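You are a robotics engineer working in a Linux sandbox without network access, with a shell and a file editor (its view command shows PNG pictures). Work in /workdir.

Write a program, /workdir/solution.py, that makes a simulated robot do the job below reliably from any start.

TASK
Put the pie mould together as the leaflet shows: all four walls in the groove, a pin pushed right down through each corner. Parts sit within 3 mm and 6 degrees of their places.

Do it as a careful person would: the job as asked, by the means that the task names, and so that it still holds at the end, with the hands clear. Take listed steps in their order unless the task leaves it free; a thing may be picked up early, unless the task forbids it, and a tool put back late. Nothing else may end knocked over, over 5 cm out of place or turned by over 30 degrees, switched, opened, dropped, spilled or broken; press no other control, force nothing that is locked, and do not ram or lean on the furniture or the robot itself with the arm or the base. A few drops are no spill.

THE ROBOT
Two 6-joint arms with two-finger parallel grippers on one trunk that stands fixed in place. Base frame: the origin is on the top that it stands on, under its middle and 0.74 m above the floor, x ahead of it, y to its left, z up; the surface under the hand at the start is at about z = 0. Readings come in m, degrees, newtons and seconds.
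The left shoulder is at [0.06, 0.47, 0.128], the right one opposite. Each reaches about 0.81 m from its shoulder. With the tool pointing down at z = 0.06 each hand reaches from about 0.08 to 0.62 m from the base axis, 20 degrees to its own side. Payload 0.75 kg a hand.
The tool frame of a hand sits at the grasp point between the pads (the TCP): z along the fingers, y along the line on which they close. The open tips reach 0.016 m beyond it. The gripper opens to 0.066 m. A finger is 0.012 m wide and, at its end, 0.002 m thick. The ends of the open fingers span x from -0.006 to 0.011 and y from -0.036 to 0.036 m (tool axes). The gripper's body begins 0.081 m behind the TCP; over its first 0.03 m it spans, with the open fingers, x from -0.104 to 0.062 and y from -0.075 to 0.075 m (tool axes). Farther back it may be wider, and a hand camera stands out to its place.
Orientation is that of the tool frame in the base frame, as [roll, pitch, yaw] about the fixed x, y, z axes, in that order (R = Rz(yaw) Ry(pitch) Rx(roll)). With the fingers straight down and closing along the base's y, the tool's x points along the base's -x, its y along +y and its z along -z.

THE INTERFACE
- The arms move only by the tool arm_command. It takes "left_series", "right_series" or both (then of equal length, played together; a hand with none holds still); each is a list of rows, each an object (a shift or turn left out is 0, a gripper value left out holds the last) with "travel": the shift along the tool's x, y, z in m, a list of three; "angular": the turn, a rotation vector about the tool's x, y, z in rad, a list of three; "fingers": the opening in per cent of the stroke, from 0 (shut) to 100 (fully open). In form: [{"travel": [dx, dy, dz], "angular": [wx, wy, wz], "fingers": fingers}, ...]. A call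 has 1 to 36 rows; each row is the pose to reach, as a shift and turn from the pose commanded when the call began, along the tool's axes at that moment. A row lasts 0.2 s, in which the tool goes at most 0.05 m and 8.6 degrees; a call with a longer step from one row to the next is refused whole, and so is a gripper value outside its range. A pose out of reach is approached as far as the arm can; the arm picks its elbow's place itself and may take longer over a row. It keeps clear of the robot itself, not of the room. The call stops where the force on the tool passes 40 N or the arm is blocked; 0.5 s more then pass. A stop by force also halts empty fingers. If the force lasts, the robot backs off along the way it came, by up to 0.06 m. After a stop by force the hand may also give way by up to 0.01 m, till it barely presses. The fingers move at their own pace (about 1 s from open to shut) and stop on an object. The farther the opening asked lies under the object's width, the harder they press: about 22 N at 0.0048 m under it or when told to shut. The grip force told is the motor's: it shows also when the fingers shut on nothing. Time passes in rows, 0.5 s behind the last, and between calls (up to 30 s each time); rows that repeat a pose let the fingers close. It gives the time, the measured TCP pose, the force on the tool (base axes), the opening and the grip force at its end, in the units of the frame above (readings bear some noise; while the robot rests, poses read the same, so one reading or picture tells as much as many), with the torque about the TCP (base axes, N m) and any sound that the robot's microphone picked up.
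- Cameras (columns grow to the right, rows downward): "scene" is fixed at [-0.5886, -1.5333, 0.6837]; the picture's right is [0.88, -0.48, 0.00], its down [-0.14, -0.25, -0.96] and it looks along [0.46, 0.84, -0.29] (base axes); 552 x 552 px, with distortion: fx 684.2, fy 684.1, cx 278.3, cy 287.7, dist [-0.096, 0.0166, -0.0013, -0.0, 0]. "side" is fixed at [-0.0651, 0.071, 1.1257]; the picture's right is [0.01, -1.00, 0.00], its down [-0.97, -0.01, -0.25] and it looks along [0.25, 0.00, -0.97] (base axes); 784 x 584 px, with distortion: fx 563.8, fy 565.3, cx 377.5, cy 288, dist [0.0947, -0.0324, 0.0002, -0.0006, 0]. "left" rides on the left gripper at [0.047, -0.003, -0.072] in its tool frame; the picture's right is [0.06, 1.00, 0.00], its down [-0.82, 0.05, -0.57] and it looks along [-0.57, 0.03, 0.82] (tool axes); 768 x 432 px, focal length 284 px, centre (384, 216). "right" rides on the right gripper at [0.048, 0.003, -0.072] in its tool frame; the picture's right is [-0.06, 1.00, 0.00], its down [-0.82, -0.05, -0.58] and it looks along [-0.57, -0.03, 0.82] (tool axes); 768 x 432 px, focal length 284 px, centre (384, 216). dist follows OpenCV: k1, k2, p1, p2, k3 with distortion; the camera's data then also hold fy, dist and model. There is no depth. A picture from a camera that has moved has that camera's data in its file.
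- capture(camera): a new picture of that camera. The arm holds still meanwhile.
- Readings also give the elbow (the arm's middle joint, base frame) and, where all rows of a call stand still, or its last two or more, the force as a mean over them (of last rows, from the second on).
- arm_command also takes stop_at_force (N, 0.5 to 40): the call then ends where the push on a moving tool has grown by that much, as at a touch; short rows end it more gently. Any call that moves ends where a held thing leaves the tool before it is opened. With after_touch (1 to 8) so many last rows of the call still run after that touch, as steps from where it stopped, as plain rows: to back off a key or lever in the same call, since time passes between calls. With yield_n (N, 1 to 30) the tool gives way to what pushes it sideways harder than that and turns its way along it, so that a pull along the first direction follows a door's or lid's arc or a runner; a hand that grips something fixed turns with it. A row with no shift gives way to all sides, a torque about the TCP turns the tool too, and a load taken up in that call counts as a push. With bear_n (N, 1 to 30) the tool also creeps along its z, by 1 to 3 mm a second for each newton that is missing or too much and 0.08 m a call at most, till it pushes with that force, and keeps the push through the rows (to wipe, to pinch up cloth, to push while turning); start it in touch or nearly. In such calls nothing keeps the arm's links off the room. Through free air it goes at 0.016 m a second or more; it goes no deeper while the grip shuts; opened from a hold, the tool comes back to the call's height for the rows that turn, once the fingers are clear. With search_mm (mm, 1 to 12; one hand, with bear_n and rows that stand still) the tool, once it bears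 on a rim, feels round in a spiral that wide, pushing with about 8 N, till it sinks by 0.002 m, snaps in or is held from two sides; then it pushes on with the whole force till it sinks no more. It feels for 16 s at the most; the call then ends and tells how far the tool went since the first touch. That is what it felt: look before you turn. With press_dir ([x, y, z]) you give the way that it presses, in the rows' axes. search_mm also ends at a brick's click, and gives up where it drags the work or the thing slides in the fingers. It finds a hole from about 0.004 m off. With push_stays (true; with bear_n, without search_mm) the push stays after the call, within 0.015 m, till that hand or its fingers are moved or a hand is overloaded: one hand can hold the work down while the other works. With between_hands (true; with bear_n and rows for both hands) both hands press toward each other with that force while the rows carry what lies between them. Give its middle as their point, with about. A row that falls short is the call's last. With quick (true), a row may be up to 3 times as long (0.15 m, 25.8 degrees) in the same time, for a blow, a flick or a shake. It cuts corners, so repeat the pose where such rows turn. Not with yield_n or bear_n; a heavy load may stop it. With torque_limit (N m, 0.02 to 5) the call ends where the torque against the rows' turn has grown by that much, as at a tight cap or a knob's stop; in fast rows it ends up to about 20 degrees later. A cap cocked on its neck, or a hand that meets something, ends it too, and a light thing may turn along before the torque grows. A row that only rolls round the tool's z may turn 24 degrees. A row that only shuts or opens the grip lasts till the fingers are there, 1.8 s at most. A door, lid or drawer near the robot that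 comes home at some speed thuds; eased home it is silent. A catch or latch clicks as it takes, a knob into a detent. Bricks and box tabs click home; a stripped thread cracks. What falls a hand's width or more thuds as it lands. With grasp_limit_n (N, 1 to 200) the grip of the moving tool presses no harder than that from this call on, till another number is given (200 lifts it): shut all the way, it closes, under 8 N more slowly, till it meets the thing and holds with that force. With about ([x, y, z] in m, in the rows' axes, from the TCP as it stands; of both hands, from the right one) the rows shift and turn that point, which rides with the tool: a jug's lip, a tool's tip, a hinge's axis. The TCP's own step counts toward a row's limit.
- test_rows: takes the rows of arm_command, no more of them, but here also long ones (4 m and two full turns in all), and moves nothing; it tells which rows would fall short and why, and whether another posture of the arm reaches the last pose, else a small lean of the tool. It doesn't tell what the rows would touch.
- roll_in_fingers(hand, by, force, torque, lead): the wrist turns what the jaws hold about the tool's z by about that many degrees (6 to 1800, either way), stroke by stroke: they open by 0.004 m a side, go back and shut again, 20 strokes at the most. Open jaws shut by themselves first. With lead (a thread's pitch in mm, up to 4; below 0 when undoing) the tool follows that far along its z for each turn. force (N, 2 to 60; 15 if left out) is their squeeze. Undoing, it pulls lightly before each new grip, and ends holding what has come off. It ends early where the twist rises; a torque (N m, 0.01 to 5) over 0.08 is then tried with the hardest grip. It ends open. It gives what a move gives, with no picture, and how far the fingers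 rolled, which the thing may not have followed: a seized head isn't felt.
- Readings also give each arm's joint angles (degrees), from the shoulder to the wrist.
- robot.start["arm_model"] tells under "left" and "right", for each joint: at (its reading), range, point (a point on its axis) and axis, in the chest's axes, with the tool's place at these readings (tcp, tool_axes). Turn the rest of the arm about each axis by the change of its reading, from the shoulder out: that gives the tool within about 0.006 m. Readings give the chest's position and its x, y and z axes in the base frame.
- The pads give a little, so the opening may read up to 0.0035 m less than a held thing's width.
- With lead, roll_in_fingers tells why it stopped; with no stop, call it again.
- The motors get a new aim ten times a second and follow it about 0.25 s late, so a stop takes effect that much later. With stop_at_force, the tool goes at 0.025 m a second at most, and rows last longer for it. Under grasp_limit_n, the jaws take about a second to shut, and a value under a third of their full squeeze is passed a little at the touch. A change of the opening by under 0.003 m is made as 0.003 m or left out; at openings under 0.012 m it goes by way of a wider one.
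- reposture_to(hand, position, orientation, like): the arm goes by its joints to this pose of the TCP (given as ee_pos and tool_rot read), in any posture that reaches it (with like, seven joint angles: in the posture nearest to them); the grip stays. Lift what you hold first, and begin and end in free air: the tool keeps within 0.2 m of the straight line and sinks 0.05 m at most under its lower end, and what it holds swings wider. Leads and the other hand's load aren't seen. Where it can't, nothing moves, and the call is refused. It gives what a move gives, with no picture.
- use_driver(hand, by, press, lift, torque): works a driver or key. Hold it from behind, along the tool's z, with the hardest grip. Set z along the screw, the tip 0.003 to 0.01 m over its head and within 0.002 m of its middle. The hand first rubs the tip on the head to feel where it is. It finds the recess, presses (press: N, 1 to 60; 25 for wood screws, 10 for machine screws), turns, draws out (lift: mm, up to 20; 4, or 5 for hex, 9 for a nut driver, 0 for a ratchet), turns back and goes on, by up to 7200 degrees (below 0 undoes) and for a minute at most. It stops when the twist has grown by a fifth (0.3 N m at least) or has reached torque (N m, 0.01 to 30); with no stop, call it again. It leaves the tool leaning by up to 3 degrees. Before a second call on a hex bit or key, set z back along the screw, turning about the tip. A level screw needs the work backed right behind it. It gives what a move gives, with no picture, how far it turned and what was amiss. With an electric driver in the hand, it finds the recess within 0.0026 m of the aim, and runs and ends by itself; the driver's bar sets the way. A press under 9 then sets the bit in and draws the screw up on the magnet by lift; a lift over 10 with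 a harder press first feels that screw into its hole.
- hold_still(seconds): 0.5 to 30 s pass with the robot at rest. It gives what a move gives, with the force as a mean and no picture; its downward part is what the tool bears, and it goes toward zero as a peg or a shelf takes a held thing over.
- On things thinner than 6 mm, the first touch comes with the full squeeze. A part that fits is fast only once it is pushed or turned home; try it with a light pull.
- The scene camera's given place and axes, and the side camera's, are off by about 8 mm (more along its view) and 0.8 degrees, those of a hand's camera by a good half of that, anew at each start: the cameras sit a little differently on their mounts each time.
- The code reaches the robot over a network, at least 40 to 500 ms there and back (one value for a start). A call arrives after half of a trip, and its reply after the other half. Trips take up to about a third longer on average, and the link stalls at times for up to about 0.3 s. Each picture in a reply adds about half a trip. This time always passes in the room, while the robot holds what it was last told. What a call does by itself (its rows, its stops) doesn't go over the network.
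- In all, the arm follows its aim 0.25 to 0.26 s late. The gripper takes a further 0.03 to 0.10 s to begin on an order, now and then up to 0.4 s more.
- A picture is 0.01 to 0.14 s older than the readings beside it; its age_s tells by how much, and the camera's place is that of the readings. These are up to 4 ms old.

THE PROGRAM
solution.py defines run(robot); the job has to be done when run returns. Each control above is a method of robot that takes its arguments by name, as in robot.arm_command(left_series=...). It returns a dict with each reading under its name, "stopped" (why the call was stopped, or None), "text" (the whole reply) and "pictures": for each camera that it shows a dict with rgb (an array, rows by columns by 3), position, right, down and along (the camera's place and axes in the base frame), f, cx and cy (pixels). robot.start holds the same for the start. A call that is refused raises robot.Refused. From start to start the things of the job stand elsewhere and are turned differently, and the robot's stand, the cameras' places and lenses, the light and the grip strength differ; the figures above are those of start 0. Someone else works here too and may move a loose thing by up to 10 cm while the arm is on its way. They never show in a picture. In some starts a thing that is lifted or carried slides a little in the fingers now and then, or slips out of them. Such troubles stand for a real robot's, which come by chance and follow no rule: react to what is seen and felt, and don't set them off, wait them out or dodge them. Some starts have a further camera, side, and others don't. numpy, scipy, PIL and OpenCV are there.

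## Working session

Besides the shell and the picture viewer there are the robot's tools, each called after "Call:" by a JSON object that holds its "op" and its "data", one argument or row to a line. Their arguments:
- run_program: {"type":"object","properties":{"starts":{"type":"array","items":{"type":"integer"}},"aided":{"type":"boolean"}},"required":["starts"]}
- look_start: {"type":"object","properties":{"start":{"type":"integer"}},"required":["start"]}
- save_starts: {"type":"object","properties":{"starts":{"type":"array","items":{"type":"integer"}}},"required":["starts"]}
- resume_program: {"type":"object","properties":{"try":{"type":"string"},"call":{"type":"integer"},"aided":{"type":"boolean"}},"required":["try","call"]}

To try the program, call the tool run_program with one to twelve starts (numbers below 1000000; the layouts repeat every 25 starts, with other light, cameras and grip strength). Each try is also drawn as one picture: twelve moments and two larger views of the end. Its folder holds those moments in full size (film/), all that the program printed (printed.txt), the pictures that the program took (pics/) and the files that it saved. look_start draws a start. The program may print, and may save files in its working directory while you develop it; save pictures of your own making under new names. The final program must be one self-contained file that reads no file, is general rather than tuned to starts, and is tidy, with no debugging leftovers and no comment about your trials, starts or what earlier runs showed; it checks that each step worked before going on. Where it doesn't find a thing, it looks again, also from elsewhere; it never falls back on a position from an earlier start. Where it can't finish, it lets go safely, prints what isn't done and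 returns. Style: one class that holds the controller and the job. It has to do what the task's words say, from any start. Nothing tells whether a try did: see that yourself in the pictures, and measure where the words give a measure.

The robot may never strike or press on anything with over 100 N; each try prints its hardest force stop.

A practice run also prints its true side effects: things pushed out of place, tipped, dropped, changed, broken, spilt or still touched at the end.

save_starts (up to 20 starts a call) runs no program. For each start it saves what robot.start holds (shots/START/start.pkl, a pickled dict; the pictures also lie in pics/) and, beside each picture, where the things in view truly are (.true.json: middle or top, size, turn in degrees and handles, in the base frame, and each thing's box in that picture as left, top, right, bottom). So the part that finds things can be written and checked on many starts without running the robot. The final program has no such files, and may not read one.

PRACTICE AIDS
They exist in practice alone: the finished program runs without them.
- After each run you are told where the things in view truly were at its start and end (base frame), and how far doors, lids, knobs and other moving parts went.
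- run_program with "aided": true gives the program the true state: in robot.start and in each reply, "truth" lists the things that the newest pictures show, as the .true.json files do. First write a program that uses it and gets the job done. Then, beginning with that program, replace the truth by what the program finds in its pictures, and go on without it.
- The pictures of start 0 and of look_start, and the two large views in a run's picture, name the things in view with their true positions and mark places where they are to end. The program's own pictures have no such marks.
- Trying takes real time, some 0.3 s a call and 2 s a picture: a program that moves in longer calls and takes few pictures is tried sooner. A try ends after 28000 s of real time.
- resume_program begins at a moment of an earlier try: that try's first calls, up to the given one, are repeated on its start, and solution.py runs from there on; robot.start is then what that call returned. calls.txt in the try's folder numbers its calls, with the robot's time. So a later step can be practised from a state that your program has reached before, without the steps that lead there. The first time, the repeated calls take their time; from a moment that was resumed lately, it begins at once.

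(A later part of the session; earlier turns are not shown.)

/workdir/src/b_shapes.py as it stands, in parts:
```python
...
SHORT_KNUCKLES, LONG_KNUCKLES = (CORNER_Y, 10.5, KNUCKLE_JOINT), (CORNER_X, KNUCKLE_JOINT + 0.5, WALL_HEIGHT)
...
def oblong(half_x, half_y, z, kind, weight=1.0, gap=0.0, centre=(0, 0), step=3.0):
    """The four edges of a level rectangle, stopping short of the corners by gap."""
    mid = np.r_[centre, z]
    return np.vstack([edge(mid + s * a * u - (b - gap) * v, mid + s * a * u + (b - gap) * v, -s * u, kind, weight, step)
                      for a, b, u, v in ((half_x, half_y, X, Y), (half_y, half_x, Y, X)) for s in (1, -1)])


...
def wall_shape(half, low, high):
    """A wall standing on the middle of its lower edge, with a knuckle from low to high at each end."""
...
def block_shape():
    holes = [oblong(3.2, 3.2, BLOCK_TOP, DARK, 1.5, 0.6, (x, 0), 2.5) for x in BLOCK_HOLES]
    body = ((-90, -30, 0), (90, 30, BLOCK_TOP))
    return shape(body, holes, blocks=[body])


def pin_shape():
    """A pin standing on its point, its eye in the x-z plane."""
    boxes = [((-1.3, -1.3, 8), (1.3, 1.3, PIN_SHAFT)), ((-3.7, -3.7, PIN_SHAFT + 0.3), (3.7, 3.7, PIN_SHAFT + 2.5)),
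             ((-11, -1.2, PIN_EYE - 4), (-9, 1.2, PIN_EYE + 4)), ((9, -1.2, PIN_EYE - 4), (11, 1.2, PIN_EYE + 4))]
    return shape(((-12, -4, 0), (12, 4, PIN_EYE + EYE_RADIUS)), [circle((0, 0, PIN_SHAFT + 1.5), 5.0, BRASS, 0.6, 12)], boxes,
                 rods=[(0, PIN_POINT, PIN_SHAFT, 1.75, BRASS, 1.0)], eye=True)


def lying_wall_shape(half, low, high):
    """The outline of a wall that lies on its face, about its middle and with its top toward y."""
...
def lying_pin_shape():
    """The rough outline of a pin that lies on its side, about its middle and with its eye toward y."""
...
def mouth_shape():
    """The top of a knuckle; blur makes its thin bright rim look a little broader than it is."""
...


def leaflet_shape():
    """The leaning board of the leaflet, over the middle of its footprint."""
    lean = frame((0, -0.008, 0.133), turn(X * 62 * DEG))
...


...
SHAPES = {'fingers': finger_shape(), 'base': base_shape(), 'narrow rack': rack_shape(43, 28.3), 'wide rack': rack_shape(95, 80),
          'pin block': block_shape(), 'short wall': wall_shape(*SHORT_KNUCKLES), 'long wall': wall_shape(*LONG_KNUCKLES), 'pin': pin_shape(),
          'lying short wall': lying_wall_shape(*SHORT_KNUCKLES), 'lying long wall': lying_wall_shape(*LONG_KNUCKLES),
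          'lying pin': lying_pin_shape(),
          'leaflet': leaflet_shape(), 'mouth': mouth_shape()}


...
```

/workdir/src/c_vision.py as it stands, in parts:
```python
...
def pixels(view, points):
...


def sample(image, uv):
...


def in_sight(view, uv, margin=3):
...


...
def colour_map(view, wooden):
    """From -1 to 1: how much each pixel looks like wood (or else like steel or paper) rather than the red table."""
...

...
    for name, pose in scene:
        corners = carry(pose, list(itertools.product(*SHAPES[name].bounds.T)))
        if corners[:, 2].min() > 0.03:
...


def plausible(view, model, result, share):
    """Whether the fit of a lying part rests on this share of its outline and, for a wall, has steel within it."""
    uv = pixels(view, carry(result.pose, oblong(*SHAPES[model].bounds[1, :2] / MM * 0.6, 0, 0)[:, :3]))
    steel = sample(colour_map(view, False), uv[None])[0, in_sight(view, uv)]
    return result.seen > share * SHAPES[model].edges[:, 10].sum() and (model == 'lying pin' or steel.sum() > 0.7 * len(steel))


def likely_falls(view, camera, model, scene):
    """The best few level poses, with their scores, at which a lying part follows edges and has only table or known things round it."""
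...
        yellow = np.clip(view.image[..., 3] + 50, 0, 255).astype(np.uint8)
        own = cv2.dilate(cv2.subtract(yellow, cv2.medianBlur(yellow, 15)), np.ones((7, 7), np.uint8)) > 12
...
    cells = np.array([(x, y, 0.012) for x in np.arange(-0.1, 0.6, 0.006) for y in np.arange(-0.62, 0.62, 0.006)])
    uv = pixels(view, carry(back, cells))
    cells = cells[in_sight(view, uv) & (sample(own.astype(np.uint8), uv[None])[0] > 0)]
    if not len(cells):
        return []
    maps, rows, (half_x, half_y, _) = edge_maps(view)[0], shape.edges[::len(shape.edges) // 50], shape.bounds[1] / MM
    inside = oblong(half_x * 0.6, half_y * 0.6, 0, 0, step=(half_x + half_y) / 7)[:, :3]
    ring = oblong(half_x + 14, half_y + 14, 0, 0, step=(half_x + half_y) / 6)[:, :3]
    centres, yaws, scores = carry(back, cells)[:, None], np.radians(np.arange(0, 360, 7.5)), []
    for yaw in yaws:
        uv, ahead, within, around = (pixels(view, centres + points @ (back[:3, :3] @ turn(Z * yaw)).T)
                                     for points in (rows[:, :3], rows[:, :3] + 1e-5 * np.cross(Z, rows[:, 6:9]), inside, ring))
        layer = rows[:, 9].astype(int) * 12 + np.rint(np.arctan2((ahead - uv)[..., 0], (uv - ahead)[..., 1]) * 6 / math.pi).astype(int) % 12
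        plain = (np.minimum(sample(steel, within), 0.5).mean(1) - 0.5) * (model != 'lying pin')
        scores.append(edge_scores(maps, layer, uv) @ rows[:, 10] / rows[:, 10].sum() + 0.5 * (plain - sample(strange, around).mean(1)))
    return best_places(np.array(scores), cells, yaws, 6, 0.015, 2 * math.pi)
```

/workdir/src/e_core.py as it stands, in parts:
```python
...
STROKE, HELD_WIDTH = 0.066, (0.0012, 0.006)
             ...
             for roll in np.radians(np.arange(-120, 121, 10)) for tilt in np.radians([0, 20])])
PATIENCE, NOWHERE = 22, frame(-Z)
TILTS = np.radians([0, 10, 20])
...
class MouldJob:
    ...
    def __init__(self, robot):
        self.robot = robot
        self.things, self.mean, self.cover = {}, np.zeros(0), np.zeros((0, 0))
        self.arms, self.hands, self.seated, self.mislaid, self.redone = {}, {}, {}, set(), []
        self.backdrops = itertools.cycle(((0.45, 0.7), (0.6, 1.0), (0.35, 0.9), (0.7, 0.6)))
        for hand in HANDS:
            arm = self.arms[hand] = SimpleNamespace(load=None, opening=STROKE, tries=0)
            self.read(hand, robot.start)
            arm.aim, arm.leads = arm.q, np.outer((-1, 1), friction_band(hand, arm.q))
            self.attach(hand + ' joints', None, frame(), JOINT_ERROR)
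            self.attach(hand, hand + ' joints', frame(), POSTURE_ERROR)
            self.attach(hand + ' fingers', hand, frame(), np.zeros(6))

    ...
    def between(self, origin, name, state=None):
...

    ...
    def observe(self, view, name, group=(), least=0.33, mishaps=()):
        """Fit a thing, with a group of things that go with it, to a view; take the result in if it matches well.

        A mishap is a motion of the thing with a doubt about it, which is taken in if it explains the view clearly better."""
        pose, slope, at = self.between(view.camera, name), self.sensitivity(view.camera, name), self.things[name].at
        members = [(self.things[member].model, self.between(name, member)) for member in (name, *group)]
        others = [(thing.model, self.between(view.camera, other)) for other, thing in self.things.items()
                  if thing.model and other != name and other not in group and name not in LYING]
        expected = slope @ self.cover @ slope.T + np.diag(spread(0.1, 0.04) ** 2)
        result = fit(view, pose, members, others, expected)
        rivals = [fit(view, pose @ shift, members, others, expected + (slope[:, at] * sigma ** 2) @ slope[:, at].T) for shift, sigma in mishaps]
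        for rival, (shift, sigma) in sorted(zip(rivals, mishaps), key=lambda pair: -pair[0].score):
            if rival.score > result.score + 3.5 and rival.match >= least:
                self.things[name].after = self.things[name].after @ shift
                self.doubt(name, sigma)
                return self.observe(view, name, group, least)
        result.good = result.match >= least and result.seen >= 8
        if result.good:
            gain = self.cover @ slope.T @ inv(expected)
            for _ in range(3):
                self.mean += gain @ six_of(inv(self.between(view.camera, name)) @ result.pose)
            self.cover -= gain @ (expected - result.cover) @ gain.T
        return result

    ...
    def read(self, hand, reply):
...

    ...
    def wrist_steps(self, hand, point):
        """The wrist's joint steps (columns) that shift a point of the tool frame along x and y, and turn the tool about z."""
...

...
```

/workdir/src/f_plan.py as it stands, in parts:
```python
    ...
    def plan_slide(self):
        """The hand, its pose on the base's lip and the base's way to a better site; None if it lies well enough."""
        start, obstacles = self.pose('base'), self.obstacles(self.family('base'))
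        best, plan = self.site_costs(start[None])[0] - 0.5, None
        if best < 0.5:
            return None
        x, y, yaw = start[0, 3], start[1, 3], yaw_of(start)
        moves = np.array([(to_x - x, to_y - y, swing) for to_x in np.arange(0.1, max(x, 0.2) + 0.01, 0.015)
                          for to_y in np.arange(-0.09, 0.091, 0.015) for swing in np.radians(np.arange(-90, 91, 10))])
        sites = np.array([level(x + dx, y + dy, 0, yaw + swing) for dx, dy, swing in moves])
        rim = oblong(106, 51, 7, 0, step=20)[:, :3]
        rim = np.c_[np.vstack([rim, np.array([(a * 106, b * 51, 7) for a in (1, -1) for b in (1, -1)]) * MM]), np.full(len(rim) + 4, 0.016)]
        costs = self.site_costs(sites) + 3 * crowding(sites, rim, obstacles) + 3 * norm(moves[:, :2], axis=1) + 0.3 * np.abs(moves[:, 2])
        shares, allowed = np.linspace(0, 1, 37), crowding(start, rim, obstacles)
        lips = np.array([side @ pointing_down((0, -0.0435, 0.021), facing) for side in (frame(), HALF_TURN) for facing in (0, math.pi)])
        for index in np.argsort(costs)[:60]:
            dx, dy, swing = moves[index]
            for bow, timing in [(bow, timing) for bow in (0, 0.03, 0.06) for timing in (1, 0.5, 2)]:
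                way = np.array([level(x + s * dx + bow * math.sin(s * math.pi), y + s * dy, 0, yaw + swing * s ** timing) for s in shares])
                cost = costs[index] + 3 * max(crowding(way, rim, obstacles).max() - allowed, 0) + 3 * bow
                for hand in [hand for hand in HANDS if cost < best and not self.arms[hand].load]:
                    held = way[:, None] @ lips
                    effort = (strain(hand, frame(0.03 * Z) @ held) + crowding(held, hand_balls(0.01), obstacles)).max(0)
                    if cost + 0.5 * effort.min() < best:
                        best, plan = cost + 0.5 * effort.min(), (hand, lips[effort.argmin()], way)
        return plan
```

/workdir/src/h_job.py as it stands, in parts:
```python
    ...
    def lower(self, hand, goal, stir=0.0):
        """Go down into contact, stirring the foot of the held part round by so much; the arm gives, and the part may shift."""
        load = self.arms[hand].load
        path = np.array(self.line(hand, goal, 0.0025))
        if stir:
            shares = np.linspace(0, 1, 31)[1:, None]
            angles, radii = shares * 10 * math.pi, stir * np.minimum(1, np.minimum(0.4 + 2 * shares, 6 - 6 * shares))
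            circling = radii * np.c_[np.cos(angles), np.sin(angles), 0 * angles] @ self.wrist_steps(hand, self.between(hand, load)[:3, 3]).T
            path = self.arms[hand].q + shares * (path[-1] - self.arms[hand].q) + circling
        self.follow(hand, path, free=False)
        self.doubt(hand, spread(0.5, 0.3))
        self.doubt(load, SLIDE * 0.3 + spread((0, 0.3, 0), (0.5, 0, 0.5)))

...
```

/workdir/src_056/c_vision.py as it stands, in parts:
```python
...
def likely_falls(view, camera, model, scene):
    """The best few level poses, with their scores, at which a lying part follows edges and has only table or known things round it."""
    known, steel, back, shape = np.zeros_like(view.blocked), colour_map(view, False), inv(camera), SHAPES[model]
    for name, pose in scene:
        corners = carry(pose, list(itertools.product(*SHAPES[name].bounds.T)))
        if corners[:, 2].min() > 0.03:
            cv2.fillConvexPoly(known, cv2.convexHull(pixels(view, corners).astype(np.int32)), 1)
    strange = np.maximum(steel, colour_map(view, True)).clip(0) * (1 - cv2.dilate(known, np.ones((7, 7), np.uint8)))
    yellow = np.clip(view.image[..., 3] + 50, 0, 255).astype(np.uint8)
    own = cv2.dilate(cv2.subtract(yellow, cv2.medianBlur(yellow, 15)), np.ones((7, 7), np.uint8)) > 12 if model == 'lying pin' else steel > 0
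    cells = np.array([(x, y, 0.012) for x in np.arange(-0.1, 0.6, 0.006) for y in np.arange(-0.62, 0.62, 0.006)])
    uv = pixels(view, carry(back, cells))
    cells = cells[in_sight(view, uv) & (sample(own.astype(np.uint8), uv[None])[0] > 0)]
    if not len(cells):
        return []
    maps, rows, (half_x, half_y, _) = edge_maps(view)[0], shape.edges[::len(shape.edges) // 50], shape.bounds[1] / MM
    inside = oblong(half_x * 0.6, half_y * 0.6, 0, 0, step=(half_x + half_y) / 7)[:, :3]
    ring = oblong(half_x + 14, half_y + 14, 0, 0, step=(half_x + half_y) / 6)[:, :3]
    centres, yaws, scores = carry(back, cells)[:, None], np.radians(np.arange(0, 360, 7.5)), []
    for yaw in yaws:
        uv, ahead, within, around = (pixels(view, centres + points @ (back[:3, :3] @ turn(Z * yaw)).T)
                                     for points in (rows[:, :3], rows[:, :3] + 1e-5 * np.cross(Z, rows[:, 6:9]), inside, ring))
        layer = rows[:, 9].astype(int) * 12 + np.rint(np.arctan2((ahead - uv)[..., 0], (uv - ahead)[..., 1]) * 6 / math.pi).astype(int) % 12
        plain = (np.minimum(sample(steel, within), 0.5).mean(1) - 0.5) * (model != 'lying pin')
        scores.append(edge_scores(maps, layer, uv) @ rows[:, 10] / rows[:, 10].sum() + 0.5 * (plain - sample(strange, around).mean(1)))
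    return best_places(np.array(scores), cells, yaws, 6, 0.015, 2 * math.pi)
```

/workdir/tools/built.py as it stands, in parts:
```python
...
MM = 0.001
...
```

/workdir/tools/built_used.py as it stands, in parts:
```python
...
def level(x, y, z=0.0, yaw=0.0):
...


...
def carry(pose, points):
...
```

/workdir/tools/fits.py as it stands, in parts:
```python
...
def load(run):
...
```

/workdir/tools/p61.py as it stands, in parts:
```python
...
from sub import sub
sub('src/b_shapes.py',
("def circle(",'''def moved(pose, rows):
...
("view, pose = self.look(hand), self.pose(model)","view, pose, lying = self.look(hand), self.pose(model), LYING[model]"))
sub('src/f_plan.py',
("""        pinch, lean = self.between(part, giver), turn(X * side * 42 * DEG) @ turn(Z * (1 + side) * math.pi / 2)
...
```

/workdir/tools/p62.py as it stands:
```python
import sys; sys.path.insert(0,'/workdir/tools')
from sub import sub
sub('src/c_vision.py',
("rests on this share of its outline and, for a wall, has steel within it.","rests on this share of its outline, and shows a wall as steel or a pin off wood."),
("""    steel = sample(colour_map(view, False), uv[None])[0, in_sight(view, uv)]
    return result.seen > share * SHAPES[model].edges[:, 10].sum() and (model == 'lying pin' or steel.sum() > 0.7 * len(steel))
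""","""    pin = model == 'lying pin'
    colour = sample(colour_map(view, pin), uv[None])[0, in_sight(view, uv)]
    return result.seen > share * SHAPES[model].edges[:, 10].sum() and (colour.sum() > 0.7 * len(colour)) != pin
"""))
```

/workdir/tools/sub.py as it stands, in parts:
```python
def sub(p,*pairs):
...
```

Call:
{"op": "run_program", "data": {
  "starts": [183,184],
  "aided": true
}}

```text
start 183: the program ran to its end; ended at 1528 s after 672 calls; force stops 0; side effects: pm pin on the floor; picture: runs/060_start183/film.png
truly, at the start (base frame, m): mould base middle [0.197, 0.101, 0.007], turned -5.0 degrees; short mould wall middle [0.1, 0.272, 0.052], turned 95.0 degrees; long mould wall middle [0.073, -0.167, 0.052], turned 123.0 degrees; short mould wall middle [0.04, 0.267, 0.052], turned 95.0 degrees; long mould wall middle [0.022, -0.2, 0.052], turned 123.0 degrees; corner pin middle [0.227, 0.207, 0.058], turned 89.0 degrees; corner pin middle [0.231, 0.252, 0.058], turned 89.0 degrees; corner pin middle [0.232, 0.297, 0.058], turned 89.0 degrees; corner pin middle [0.232, 0.345, 0.058], turned 89.0 degrees; pin block middle [0.23, 0.276, 0.018], turned 89.0 degrees; narrow rack middle [0.07, 0.269, 0.015], turned 95.0 degrees
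truly, at the end (base frame, m): mould base middle [0.182, 0.056, 0.007], turned 27.0 degrees; short mould wall middle [0.264, 0.097, 0.044], turned 116.0 degrees; long mould wall middle [0.165, 0.089, 0.044], turned 27.0 degrees; short mould wall middle [0.1, 0.014, 0.044], turned 117.0 degrees; long mould wall middle [0.199, 0.023, 0.044], turned 26.0 degrees; corner pin middle [0.117, -0.018, 0.058], turned 28.0 degrees; corner pin middle [0.673, -0.142, -0.736], turned -119.0 degrees; corner pin middle [0.247, 0.13, 0.058], turned -153.0 degrees; corner pin middle [0.082, 0.047, 0.058], turned 26.0 degrees; pin block middle [0.227, 0.278, 0.018], turned 90.0 degrees; narrow rack middle [0.071, 0.269, 0.015], turned 95.0 degrees
EXIT cut short

start 184: the program ran to its end; ended at 2691 s after 1065 calls; force stops 0; side effects: none; picture: runs/060_start184/film.png
truly, at the start (base frame, m): mould base middle [0.129, -0.018, 0.007], turned -97.0 degrees; short mould wall middle [0.222, -0.275, 0.052], turned -99.0 degrees; long mould wall middle [0.111, 0.23, 0.052], turned -56.0 degrees; short mould wall middle [0.281, -0.285, 0.052], turned -99.0 degrees; long mould wall middle [0.161, 0.263, 0.052], turned -56.0 degrees; corner pin middle [0.089, -0.19, 0.058], turned -112.0 degrees; corner pin middle [0.07, -0.231, 0.058], turned -112.0 degrees; corner pin middle [0.053, -0.272, 0.058], turned -112.0 degrees; corner pin middle [0.035, -0.317, 0.058], turned -112.0 degrees; leaflet middle [0.475, -0.05, 0.133], turned -102.0 degrees; narrow rack middle [0.252, -0.28, 0.015], turned -99.0 degrees; wide rack middle [0.136, 0.247, 0.015], turned -56.0 degrees; pin block middle [0.062, -0.253, 0.018], turned -112.0 degrees
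truly, at the end (base frame, m): mould base middle [0.149, -0.045, 0.007], turned -77.0 degrees; short mould wall middle [0.128, 0.045, 0.044], turned -167.0 degrees; long mould wall middle [0.113, -0.053, 0.044], turned -77.0 degrees; short mould wall middle [0.17, -0.135, 0.044], turned -167.0 degrees; long mould wall middle [0.185, -0.036, 0.044], turned -77.0 degrees; corner pin middle [0.206, -0.126, 0.058], turned -77.0 degrees; corner pin middle [0.164, 0.053, 0.058], turned 103.0 degrees; corner pin middle [0.093, 0.037, 0.058], turned -77.0 degrees; corner pin middle [-0.022, -0.199, 0.007], turned -176.0 degrees; pin block middle [0.059, -0.255, 0.018], turned -113.0 degrees; narrow rack middle [0.25, -0.28, 0.015], turned -100.0 degrees; wide rack middle [0.136, 0.244, 0.015], turned -55.0 degrees
EXIT cut short
```

```bash
cd /workdir && cat > tools/p63.py <<'EOF'
import sys; sys.path.insert(0,'/workdir/tools')
from sub import sub
sub('src/c_vision.py',
("rests on this share of its outline, and shows a wall as steel or a pin off wood.","rests on this share of its outline and, for a wall, has steel within it."),
("""    pin = model == 'lying pin'
    colour = sample(colour_map(view, pin), uv[None])[0, in_sight(view, uv)]
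    return result.seen > share * SHAPES[model].edges[:, 10].sum() and (colour.sum() > 0.7 * len(colour)) != pin
""","""    steel = sample(colour_map(view, False), uv[None])[0, in_sight(view, uv)]
    return result.seen > share * SHAPES[model].edges[:, 10].sum() and (model == 'lying pin' or steel.sum() > 0.7 * len(steel))
"""),
("""    known, steel, back, shape = np.zeros_like(view.blocked), colour_map(view, False), inv(camera), SHAPES[model]
    for name, pose in scene:
        corners = carry(pose, list(itertools.product(*SHAPES[name].bounds.T)))
        if corners[:, 2].min() > 0.03:
            cv2.fillConvexPoly(known, cv2.convexHull(pixels(view, corners).astype(np.int32)), 1)
    strange = np.maximum(steel, colour_map(view, True)).clip(0) * (1 - cv2.dilate(known, np.ones((7, 7), np.uint8)))
    yellow = np.clip(view.image[..., 3] + 50, 0, 255).astype(np.uint8)
    own = cv2.dilate(cv2.subtract(yellow, cv2.medianBlur(yellow, 15)), np.ones((7, 7), np.uint8)) > 12 if model == 'lying pin' else steel > 0
""","""    steel, back, shape = colour_map(view, False), inv(camera), SHAPES[model]
    strange, own = np.maximum(steel, colour_map(view, True)).clip(0) * ~covered(view, scene), steel > 0
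    if model == 'lying pin':
        yellow = np.clip(view.image[..., 3] + 50, 0, 255).astype(np.uint8)
        own = cv2.dilate(cv2.subtract(yellow, cv2.medianBlur(yellow, 15)), np.ones((7, 7), np.uint8)) > 12
        own &= ~covered(view, [(name, pose) for name, pose in scene if name.endswith(('rack', 'block'))])
"""),
("def plausible(",'''def covered(view, scene):
    """Which pixels show the things of a scene, or lie close to them."""
    mask = np.zeros_like(view.blocked)
    for name, pose in scene:
        corners = carry(pose, list(itertools.product(*SHAPES[name].bounds.T)))
        if corners[:, 2].min() > 0.03:
            cv2.fillConvexPoly(mask, cv2.convexHull(pixels(view, corners).astype(np.int32)), 1)
    return cv2.dilate(mask, np.ones((7, 7), np.uint8)) > 0


def plausible('''))
EOF
python tools/p63.py && cd tools && python -c "from inj import *" && python rsum.py 060 | sed 's/no lying \(.*\) is to be seen within reach/none/' | cut -c1-420
```

```text
183 FAIL n8 ['corne[ 348 -399 -736] yaw34 tilt87'] 810.1/34/87 0.619 
   corne 0.673 -0.142 -0.736 -119.0 87: s- l- r- l- r- s- l- r- l- r- s- l- [none #375]
   corne 0.673 -0.142 -0.736 -119.0 87 corne 0.298 0.264 0.004 37.0 87: s+/0l .42/0l .44/0l .42 .38 PICK HAND s- l- r- l- r- s- l- r- l- r- s- l- [none #662]
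184 FAIL n8 ['corne[ 112 -201    7] yaw81 tilt83'] 173.1/81/83 0.636 
   short 0.277 -0.116 0.006 -102.0 90: s+/0r .62/0r .62/0r .50 .44 PICK HAND [the base has been moved #107] slide
   long  0.165 0.112 0.023 -35.0 89: s- l+/0l .78/0l .68/0l .60 .58 PICK HAND strai strai HALT [the base has been moved #328] slide strai strai
   corne -0.022 -0.199 0.007 -176.0 83: s+/0r .68 l- r+/0r .64 l- r- s+/0r .68 l+/2r .11x r- l- r- s+/0r .68 l+/0r .65/0r .59 [none #553] strai strai
   corne 0.236 -0.159 0.004 -73.0 87 corne -0.022 -0.199 0.007 -176.0 83: s+/0r .64 l- r+/1r .51/0r .50/0r .48 .46 PICK HAND [pin 3 does not go down #777] s+/0r .66 l- r+/0r .66 l- r- s+/0r .68 l- r- l- r- s+/0r .64 l+/0r .62 [none #1054]
```

```bash
cd /workdir && cp -r src src_060 && python - <<'EOF'
import json
P=json.load(open('tools/inject.json'))
P['185']=['drop pin 2','drop long wall 1']
P['186']=['noside','drop short wall 2','drop pin 3']
P['187']=['drop pin 4','drop short wall 1','drop long wall 2']
json.dump(P,open('tools/inject.json','w'))
EOF
```

```text
(no output)
```

Call:
{"op": "run_program", "data": {
  "starts": [185,186,187],
  "aided": true
}}

```text
start 185: the program ran to its end; ended at 1175 s after 458 calls; force stops 0; side effects: pm side is still touched; picture: runs/061_start185/film.png
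truly, at the start (base frame, m): mould base middle [0.209, 0.012, 0.007], turned -86.0 degrees; short mould wall middle [0.167, -0.207, 0.052], turned -115.0 degrees; long mould wall middle [0.003, 0.22, 0.052], turned -111.0 degrees; short mould wall middle [0.221, -0.232, 0.052], turned -115.0 degrees; long mould wall middle [0.059, 0.198, 0.052], turned -111.0 degrees; corner pin middle [0.049, -0.097, 0.058], turned -84.0 degrees; corner pin middle [0.052, -0.142, 0.058], turned -84.0 degrees; corner pin middle [0.056, -0.187, 0.058], turned -84.0 degrees; corner pin middle [0.062, -0.235, 0.058], turned -84.0 degrees; leaflet middle [0.443, -0.001, 0.133], turned -107.0 degrees; narrow rack middle [0.194, -0.219, 0.015], turned -115.0 degrees; pin block middle [0.056, -0.166, 0.018], turned -84.0 degrees; wide rack middle [0.031, 0.209, 0.015], turned -111.0 degrees
truly, at the end (base frame, m): mould base middle [0.195, -0.037, 0.007], turned -55.0 degrees; short mould wall middle [0.14, 0.042, 0.044], turned -145.0 degrees; long mould wall middle [0.074, 0.002, 0.03], turned -75.0 degrees; short mould wall middle [0.251, -0.115, 0.044], turned -145.0 degrees; long mould wall middle [0.16, -0.061, 0.044], turned -55.0 degrees; corner pin middle [0.05, -0.096, 0.058], turned -83.0 degrees; corner pin middle [0.05, -0.142, 0.058], turned -83.0 degrees; corner pin middle [0.055, -0.186, 0.058], turned -83.0 degrees; corner pin middle [0.061, -0.235, 0.058], turned -83.0 degrees; leaflet middle [0.443, -0.001, 0.133], turned -107.0 degrees; pin block middle [0.055, -0.166, 0.018], turned -84.0 degrees; wide rack middle [0.029, 0.21, 0.015], turned -111.0 degrees; narrow rack middle [0.194, -0.219, 0.015], turned -115.0 degrees
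EXIT cut short

start 186: the program ran to its end; ended at 2259 s after 995 calls; force stops 0; side effects: none; picture: runs/061_start186/film.png
truly, at the start (base frame, m): mould base middle [0.154, 0.055, 0.007], turned -74.0 degrees; short mould wall middle [0.246, -0.178, 0.052], turned -100.0 degrees; long mould wall middle [0.201, 0.399, 0.052], turned -114.0 degrees; short mould wall middle [0.305, -0.188, 0.052], turned -100.0 degrees; long mould wall middle [0.256, 0.374, 0.052], turned -114.0 degrees; corner pin middle [0.091, -0.152, 0.058], turned -113.0 degrees; corner pin middle [0.071, -0.192, 0.058], turned -113.0 degrees; corner pin middle [0.053, -0.234, 0.058], turned -113.0 degrees; corner pin middle [0.034, -0.278, 0.058], turned -113.0 degrees; wide rack middle [0.228, 0.386, 0.015], turned -114.0 degrees; leaflet middle [0.459, 0.169, 0.133], turned -92.0 degrees; narrow rack middle [0.275, -0.183, 0.015], turned -100.0 degrees
truly, at the end (base frame, m): mould base middle [0.148, -0.023, 0.007], turned -76.0 degrees; short mould wall middle [0.126, 0.067, 0.044], turned -167.0 degrees; long mould wall middle [0.11, -0.032, 0.044], turned -76.0 degrees; short mould wall middle [0.169, -0.112, 0.044], turned 13.0 degrees; long mould wall middle [0.184, -0.014, 0.044], turned -76.0 degrees; corner pin middle [0.162, 0.076, 0.058], turned -64.0 degrees; corner pin middle [0.36, 0.049, 0.037], turned -96.0 degrees; corner pin middle [0.206, -0.103, 0.058], turned -77.0 degrees; corner pin middle [0.088, 0.058, 0.058], turned -111.0 degrees; pin block middle [0.067, -0.214, 0.018], turned -112.0 degrees; narrow rack middle [0.277, -0.183, 0.015], turned -100.0 degrees; wide rack middle [0.225, 0.387, 0.015], turned -112.0 degrees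; leaflet middle [0.463, 0.168, 0.133], turned -93.0 degrees
EXIT cut short

start 187: the program ran to its end; ended at 1266 s after 454 calls; force stops 0; side effects: none; picture: runs/061_start187/film.png
truly, at the start (base frame, m): mould base middle [0.24, 0.035, 0.007], turned 118.0 degrees; short mould wall middle [0.139, 0.231, 0.052], turned 92.0 degrees; long mould wall middle [0.064, -0.212, 0.052], turned 93.0 degrees; short mould wall middle [0.079, 0.229, 0.052], turned 92.0 degrees; long mould wall middle [0.004, -0.215, 0.052], turned 93.0 degrees; corner pin middle [0.254, 0.253, 0.058], turned 95.0 degrees; corner pin middle [0.253, 0.298, 0.058], turned 95.0 degrees; corner pin middle [0.249, 0.343, 0.058], turned 95.0 degrees; corner pin middle [0.245, 0.391, 0.058], turned 95.0 degrees; pin block middle [0.249, 0.322, 0.018], turned 95.0 degrees; narrow rack middle [0.109, 0.23, 0.015], turned 92.0 degrees; wide rack middle [0.034, -0.214, 0.015], turned 93.0 degrees
truly, at the end (base frame, m): mould base middle [0.214, 0.079, 0.007], turned 109.0 degrees; short mould wall middle [0.183, 0.17, 0.044], turned -161.0 degrees; long mould wall middle [0.104, -0.112, 0.04], turned 98.0 degrees; short mould wall middle [0.246, -0.011, 0.044], turned -160.0 degrees; long mould wall middle [0.173, 0.066, 0.044], turned 109.0 degrees; corner pin middle [0.254, 0.253, 0.058], turned 95.0 degrees; corner pin middle [0.253, 0.298, 0.058], turned 95.0 degrees; corner pin middle [0.249, 0.343, 0.058], turned 95.0 degrees; corner pin middle [0.245, 0.391, 0.058], turned 95.0 degrees; narrow rack middle [0.105, 0.23, 0.015], turned 92.0 degrees; pin block middle [0.249, 0.322, 0.018], turned 95.0 degrees
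EXIT cut short
```

```bash
cd /workdir/tools && python rsum.py 061 | sed 's/no lying \(.*\) is to be seen within reach/none/' | cut -c1-400;  grep -E "^!!|^FALLEN|^>> (check_pin|seat_pin)" ../runs/061_start186/log.txt | cut -c1-60 | sed -n '5,40p' | paste -sd';'
```

```text
185 FAIL n8 ['short[-96   0  44] yaw0 tilt6', 'long [-101  -77   30] yaw20 tilt52', 'short[96  1 44] yaw0 tilt6'] 186.5/28/52 0.618  [the left arm was stopped: stopped in row 5 (left hand): the] slide [short wall 2 does not go down into the groove #123]
   long  0.07 0.002 0.031 -73.0 49: s- l+/2l .51x r- l- r- s- l+/2l .57/6r HALT .58/4l .63/5r .61/5l .61 r- l+/0l .55/3l .46x r- s- l- [none #437] [the fingers missed long wall 1 #452]
186 FAIL n8 ['long [  0 -39  44] yaw0 tilt3', 'corne[-93  38  58] yaw12 tilt0', 'corne[-19 223  37] yaw20 tilt133'] 201.2/35/133 0.646 
   short 0.272 0.004 0.006 96.0 90: l+/0l .64/0l .60/0l .55 .53 PICK HAND strai l- r+/0l .79/0l .72/0l .64 .65 PICK HAND strai strai strai strai
   corne 0.155 0.025 0.018 -15.0 87: l- r+/10r .60/10r .60/9r .63/8r .64/8r .65 l- r- l+/9r .64/9r .64/8r .60/8r .66/7r .63 r+/9r .65/9r .57/10r .66/10r .61/8r .64 l+/9r .62/8r .63/9r .65/9r .65/9r .64 r+/8r .63/8r .65/7r .67/8r .65/9r .61 l- r- l- r+/14r .63/7r .59/9r .62/8r .64/8r .63 [none #976]
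187 FAIL n8 ['short[96  0 44] yaw0 tilt6', 'long [-145  166   40] yaw11 tilt0', 'short[-96  -1  44] yaw1 tilt6'] 214.5/14/9 0.646 
   short 0.128 0.138 0.013 166.0 94: s- l+/3l .72/0l .70/0l .55 .50 PICK HAND strai
   long  0.104 -0.112 0.04 98.0 0 long  0.173 0.066 0.044 109.0 9: s- l- r- l- r- s- l+/5l .52x r+/8l .56/9r .56/9l .53/10r .53/9l .53 l+/8r .58/9l .53/10r .55/9l .53/9r .57 r- s- l- [none #451]
!! SETBACK long wall 2 has slipped out of the fingers #243;!! SETBACK long wall 2 is not to be seen in the wide rack #2;!! SETBACK long wall 2 is not to be seen in the base #256;>> seat_pin right pin 1 #367;>> check_pin right pin 1 #391;>> seat_pin right pin 2 #482;>> check_pin right pin 2 #504;FALLEN [('corne', [0.155, 0.025, 0.018], -15.0, 87)];!! SETBACK pin 3 has slipped out of the fingers #531;!! SETBACK pin 3 is not to be seen in the base #539;!! SETBACK pin 3 is not to be seen in the pin block #547;!! SETBACK no lying pin is to be seen within reach #646;>> seat_pin right pin 4 #662;!! SETBACK pin 4 does not go down #687;>> seat_pin right pin 4 #690;>> check_pin right pin 4 #718;!! SETBACK pin 3 is not to be seen in the base #729;!! SETBACK pin 3 is not to be seen in the pin block #736;>> seat_pin left pin 3 #830;!! SETBACK the base is not where it was #835;!! SETBACK pin 3 has slipped out of the fingers #850;!! SETBACK pin 3 is not to be seen in the base #874;!! SETBACK pin 3 is not to be seen in the pin block #880;!! SETBACK no lying pin is to be seen within reach #921;!! SETBACK pin 3 is not to be seen in the base #926;!! SETBACK pin 3 is not to be seen in the pin block #932;!! SETBACK no lying pin is to be seen within reach #976;!! SETBACK pin 3 is not to be seen in the base #985;!! SETBACK pin 3 is not to be seen in the pin block #991
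```

```bash
cd /workdir/runs/061_start185 && grep -n -m1 -B6 "^!!" log.txt | sed 's/  */ /g' | cut -c1-330; grep -n -A12 -m1 "^!!" log.txt | grep -E "^[0-9]+.>>|search" | cut -c1-100; grep -l "was stopped" ../0[45]*/printed.txt | wc -l
```

```text
38- o8 l base m 0.78 n 105 |x| 0.5 d [-0.3 -0.6 0.1 -0.1 0. 0. ] 
39- f l 3 err [-0.6 0.6 -1.3 0.3 0.1 0. ] [-1.3 -0.4 0.6] 0.0114 z 0.038 e 85 
40- f l 3 err [ 0.1 -0.2 -1.4 -0.2 0. -0.1] [ 1.1 -0.9 1.1] 0.0114 z 0.037 e 85 
41- trim [ 0.2 0. -1.7 -0.3 -0.3 -0.1]
42- f l 8 err [ 4.3 1.1 8.9 0.1 -1.1 -0.4] [-2.5 4.6 16.3] 0.0112 z 0.029 e 85 
43- grip l (0,) 0.005 [-1.9 2.1 14. ]
44:!! SETBACK the left arm was stopped: stopped in row 5 (left hand): the held thing left the tool; the commanded pose is now the measured one #24
49->> slide_base left #28
51-  search l base merit 1.11 m 0.74 n 137 at [211.  13.] 94
2
```

```bash
cd /workdir && sed -i 's/PATIENCE, NOWHERE = 22/PATIENCE, NOWHERE = 24/' src/e_core.py && python tools/build.py solution.py && python - <<'EOF'
import ast,re
s=open('solution.py').read(); t=ast.parse(s)
print(len(s.split('\n')),'lines; classes',[n.name for n in ast.walk(t) if isinstance(n,ast.ClassDef)])
names=[n.name for n in ast.walk(t) if isinstance(n,ast.FunctionDef)]+[x.id for n in t.body if isinstance(n,ast.Assign) for g in n.targets for x in ast.walk(g) if isinstance(x,ast.Name)]
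print('unused',[n for n in names if len(re.findall(r'\b'+n+r'\b',s))<2])
for i,l in enumerate(s.split('\n')):
    if len(l)>138: print(i+1,len(l),l.strip()[:60])
for f in ast.walk(t):
    if isinstance(f,ast.FunctionDef):
        st={n.id for n in ast.walk(f) if isinstance(n,ast.Name) and isinstance(n.ctx,ast.Store)}; ld={n.id for n in ast.walk(f) if isinstance(n,ast.Name) and isinstance(n.ctx,ast.Load)}
        if st-ld-{'_'}: print(f.name,st-ld-{'_'})
print(re.findall(r'open\(|pickle|truth|import \w+',s))
EOF
sed -n '/def pick_up/,/def goal_for/p;/def install/,/def assemble/p' src/h_job.py; sed -n '/def leave_upright/,/def stand(/p' src/h_job.py | sed -n 5,22p
```

```text
1803 lines; classes ['MouldJob']
unused ['__init__']
212 141 'pin block': block_shape(), 'short wall': wall_shape(*SHORT_
562 140 layer = rows[:, 9].astype(int) * 12 + np.rint(np.arctan2((ah
794 144 rivals = [fit(view, pose @ shift, members, others, expected 
1056 140 rim = np.c_[np.vstack([rim, np.array([(a * 106, b * 51, 7) f
1063 139 way = np.array([level(x + s * dx + bow * math.sin(s * math.p
1411 140 circling = radii * np.c_[np.cos(angles), np.sin(angles), 0 *
['import itertools', 'import math', 'import SimpleNamespace', 'import cv2', 'import numpy', 'import Rotation']
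    def pick_up(self, part):
        """Find a part that has fallen, feel down round it to what it rests on, and lift it as it lies."""
        model = 'lying ' + self.things[part].model
        hand, pinch = self.find_fallen(model)
        arm, lying = self.arms[hand], LYING[model]
        self.things[model].misses += 1
        for height in (0.03, 0.01):
            self.settle(hand, self.pose(model) @ pinch @ frame(-height * Z), 0.008)
            if not self.observe(self.look(hand), model, least=0.35).good and height > 0.02:
                raise RuntimeError(f'what lies there is not {part}')
        arm.source, arm.hold = self.pose(model) @ pinch, inv(pinch) @ lying.upright
        self.trim(hand, arm.source @ frame(-0.01 * Z), 0.012 * Z)
        unloaded = arm.force[2]
        for depth in np.arange(-0.003, 0.013, 0.003):
            if arm.force[2] < unloaded + TOUCH:
                self.follow(hand, self.line(hand, arm.source @ frame(depth * Z), 0.003), free=False)
        self.grip(hand, 0, 7)
        if not max(lying.width - 0.005, HELD_WIDTH[0]) < arm.width < lying.width + 0.003:
            self.grip(hand, lying.opening)
            raise RuntimeError(f'the fingers missed {part}')
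        arm.load, arm.tries, self.things[model].misses = part, 0, 0
        self.attach(part, hand, arm.hold, np.zeros(6))
        self.rise(hand, 0.22 if self.kind(part) is KINDS['long wall'] else 0.17)

    def crosswise(self, hand):
        """Whether a hand holds a part as it picked it off the table."""
        return bool(self.arms[hand].load) and self.between(hand, self.arms[hand].load)[2, 2] > -0.6

    def hand_over(self, giver):
        """Hold out a part that was picked off the table, and may have swung in the pinch, for the other hand to take by its top."""
        taker, part, within = OTHER[giver], self.arms[giver].load, self.arms[giver].hold
        self.attach(part, giver, within, spread(5, (5, 5, 10)), pivot=TIPS @ frame(rotation=within[:3, :3]))
        meeting, hold = self.plan_meeting(giver)
        swings = [(inv(within) @ TIPS @ frame(rotation=turn(Y * angle)) @ inv(TIPS) @ within, np.zeros(6))
                  for angle in np.radians([-20, 15, 30, 45, 60, 75, 90, 105])]
        self.park(taker)
        self.travel(giver, meeting)
        self.travel(taker, self.pose(part) @ frame(0.09 * Z) @ hold, self.kind(part).opening)
        for back in (0.07, 0.04, 0.004, 0.0):
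            if not self.observe(self.look(taker), part, least=0.3, mishaps=swings * (back > 0.05)).good and back > 0.01:
                raise RuntimeError(f'{part} is not to be seen in the {giver} hand')
            self.settle(taker, self.pose(part) @ frame(back * Z) @ hold, 0.008)
        self.grip(taker, 0, 6)
        leaver = giver if HELD_WIDTH[0] < self.arms[taker].width < HELD_WIDTH[1] else taker
        self.arms[leaver].load = None
        self.grip(leaver, self.arms[leaver].width + 0.022)
        if leaver == giver:
            self.take_hold(taker, part)
        self.follow(leaver, self.line(leaver, self.pose(leaver) @ frame(-0.07 * Z), 0.008))
        self.park(leaver)
        if leaver == taker:
            raise RuntimeError(f'the {taker} hand missed {part}')

    def goal_for(self, hand, place):
    def install(self, model, seat):
        """Put a part of a kind into a seat, after whatever has to be found or set right first."""
        if not self.hands:
            self.survey()
        if self.mislaid:
            self.find(self.mislaid)
            self.mislaid.clear()
        parts = sorted((name for name, thing in self.things.items() if thing.model == model and name not in self.seated),
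                       key=lambda name: self.things[name].misses // 3)
        hand = next((hand for hand in HANDS if self.arms[hand].load in parts), self.hands[model])
        arm = self.arms[hand]
        if self.crosswise(hand):
            arm.tries += 1
            return self.hand_over(hand) if arm.tries <= 2 else self.lay_down(hand)
        if self.things[parts[0]].parent in (None, 'base') and arm.load not in parts:
            return self.fetch(hand, parts[0], seat)
        for _ in range(2 if len(self.seated) <= 2 else 0):
            plan = self.plan_slide()
            if plan:
                self.slide_base(*plan)
        if self.stands_in(hand):
            costs, seats = self.seat_costs(hand, self.pose('base')[None])
            seat = seats[costs.argmin()]
        if model != 'short wall' and self.loose_walls():
            self.straighten_walls(hand, self.walls_at(seat) if model == 'pin' else [])
        if arm.load not in parts or arm.tries >= (2 if self.slippage(hand) > 0.008 else 5) and not self.stands_in(hand):
            arm.tries = 0
            self.fetch(hand, parts[0], seat)
        if not arm.load or self.crosswise(hand):
            return
        arm.tries += 1
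        (self.seat_pin if model == 'pin' else self.seat_wall)(hand, arm.load, seat)

    def assemble(self):
        pull = 0.07 * (inv(seat) @ self.between('base', hand))[0, 3] if self.kind(wall) is KINDS['long wall'] else 0.0
        for attempt in range(5):
            self.inspect(hand, 'base', [wall])
            error, down = self.offset(wall, seat), self.height_off(wall, seat) < 5.5 * MM
            if not down and attempt > 1:
                raise RuntimeError(f'{wall} does not go down into the groove')
            if down and not pull and (abs(error[3]) < 1.0 * DEG or attempt == 4):
                break
            if down:
                foot, pull = frame(error[:3] * (1, 1, 0) + pull * X), 0.0
            else:
                foot = frame(-2 * MM * Z)
            self.lower(hand, self.goal_for(hand, self.pose('base') @ seat @ foot), 0.0 if down else 1.5 * STIR)
        arm, foot = self.arms[hand], seat @ frame(np.clip(error[:3], -MM, MM))
        above, arm.load = inv(self.pose('base')) @ self.goal_for(hand, self.pose('base') @ foot), None
        self.seated[wall] = seat
        self.stand(wall, np.clip(error[0], -MM, MM))
        self.grip(hand, 0.006)
```

```bash
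cd /workdir && cat > tools/p64.py <<'EOF'
import sys; sys.path.insert(0,'/workdir/tools')
from sub import sub
sub('src/h_job.py',
("bool(self.arms[hand].load) and self.between(hand, self.arms[hand].load)[2, 2] > -0.6","bool(self.arms[hand].load) and self.arms[hand].hold[2, 2] > -0.6"),
("""            circling = radii * np.c_[np.cos(angles), np.sin(angles), 0 * angles] @ self.wrist_steps(hand, self.between(hand, load)[:3, 3]).T
""","""            steps = self.wrist_steps(hand, self.between(hand, load)[:3, 3])
            circling = radii * np.c_[np.cos(angles), np.sin(angles), 0 * angles] @ steps.T
"""))
sub('src/b_shapes.py',
("""          'pin block': block_shape(), 'short wall': wall_shape(*SHORT_KNUCKLES), 'long wall': wall_shape(*LONG_KNUCKLES), 'pin': pin_shape(),
          'lying short wall': lying_wall_shape(*SHORT_KNUCKLES), 'lying long wall': lying_wall_shape(*LONG_KNUCKLES),
          'lying pin': lying_pin_shape(),
          'leaflet': leaflet_shape(), 'mouth': mouth_shape()}
""","""          'pin block': block_shape(), 'leaflet': leaflet_shape(), 'mouth': mouth_shape(),
          'short wall': wall_shape(*SHORT_KNUCKLES), 'lying short wall': lying_wall_shape(*SHORT_KNUCKLES),
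          'long wall': wall_shape(*LONG_KNUCKLES), 'lying long wall': lying_wall_shape(*LONG_KNUCKLES),
          'pin': pin_shape(), 'lying pin': lying_pin_shape()}
"""))
sub('src/e_core.py',
("@ slope[:, at].T) for shift, sigma in mishaps]","@ slope[:, at].T)\n                  for shift, sigma in mishaps]"),
("SimpleNamespace(load=None, opening=STROKE, tries=0)","SimpleNamespace(load=None, hold=None, source=None, opening=STROKE, tries=0)"))
sub('src/c_vision.py',
("""        layer = rows[:, 9].astype(int) * 12 + np.rint(np.arctan2((ahead - uv)[..., 0], (uv - ahead)[..., 1]) * 6 / math.pi).astype(int) % 12
""","""        normal = np.arctan2((ahead - uv)[..., 0], (uv - ahead)[..., 1])
        layer = rows[:, 9].astype(int) * 12 + np.rint(normal * 6 / math.pi).astype(int) % 12
"""))
sub('src/f_plan.py',
("""        rim = oblong(106, 51, 7, 0, step=20)[:, :3]
        rim = np.c_[np.vstack([rim, np.array([(a * 106, b * 51, 7) for a in (1, -1) for b in (1, -1)]) * MM]), np.full(len(rim) + 4, 0.016)]
""","""        rim = np.vstack([oblong(106, 51, 7, 0, step=20)[:, :3], np.array([(a, b, 7) for a in (106, -106) for b in (51, -51)]) * MM])
        rim = np.c_[rim, np.full(len(rim), 0.016)]
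"""),
("""way = np.array([level(x + s * dx + bow * math.sin(s * math.pi), y + s * dy, 0, yaw + swing * s ** timing) for s in shares])""",
"""way = np.array([level(x + s * dx + bow * math.sin(s * math.pi), y + s * dy, 0, yaw + swing * s ** timing)
                                for s in shares])"""))
EOF
python tools/p64.py && python tools/build.py solution.py && python -c "import solution" && cp -r src src_062 && cp solution.py solution_062.py
```

```text
(no output)
```

Call:
{"op": "run_program", "data": {
  "starts": [188]
}}

```text
start 188: the program ran to its end; ended at 1117 s after 577 calls; force stops 0; side effects: none; picture: runs/062_start188/film.png
truly, at the start (base frame, m): mould base middle [0.189, 0.079, 0.007], turned -85.0 degrees; short mould wall middle [0.177, -0.143, 0.052], turned -90.0 degrees; long mould wall middle [0.224, 0.4, 0.052], turned -116.0 degrees; short mould wall middle [0.237, -0.143, 0.052], turned -90.0 degrees; long mould wall middle [0.278, 0.374, 0.052], turned -116.0 degrees; corner pin middle [0.037, -0.113, 0.058], turned -79.0 degrees; corner pin middle [0.042, -0.158, 0.058], turned -79.0 degrees; corner pin middle [0.051, -0.202, 0.058], turned -79.0 degrees; corner pin middle [0.059, -0.249, 0.058], turned -79.0 degrees; leaflet middle [0.391, 0.011, 0.133], turned -89.0 degrees; narrow rack middle [0.207, -0.143, 0.015], turned -90.0 degrees; wide rack middle [0.251, 0.387, 0.015], turned -116.0 degrees; pin block middle [0.048, -0.181, 0.018], turned -79.0 degrees
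truly, at the end (base frame, m): mould base middle [0.15, 0.033, 0.007], turned -47.0 degrees; short mould wall middle [0.087, 0.1, 0.044], turned -137.0 degrees; long mould wall middle [0.123, 0.008, 0.044], turned 134.0 degrees; short mould wall middle [0.213, -0.033, 0.044], turned -137.0 degrees; long mould wall middle [0.178, 0.06, 0.044], turned 133.0 degrees; corner pin middle [0.186, -0.058, 0.058], turned -47.0 degrees; corner pin middle [0.115, 0.127, 0.058], turned -47.0 degrees; corner pin middle [0.241, -0.007, 0.058], turned -46.0 degrees; corner pin middle [0.059, 0.075, 0.058], turned -46.0 degrees; wide rack middle [0.248, 0.388, 0.015], turned -116.0 degrees; narrow rack middle [0.207, -0.143, 0.015], turned -90.0 degrees
Setback: long wall 2 has slipped out of the fingers.
Setback: a long wall has tipped.
Setback: pin 4 does not go down.
The mould is together.
```

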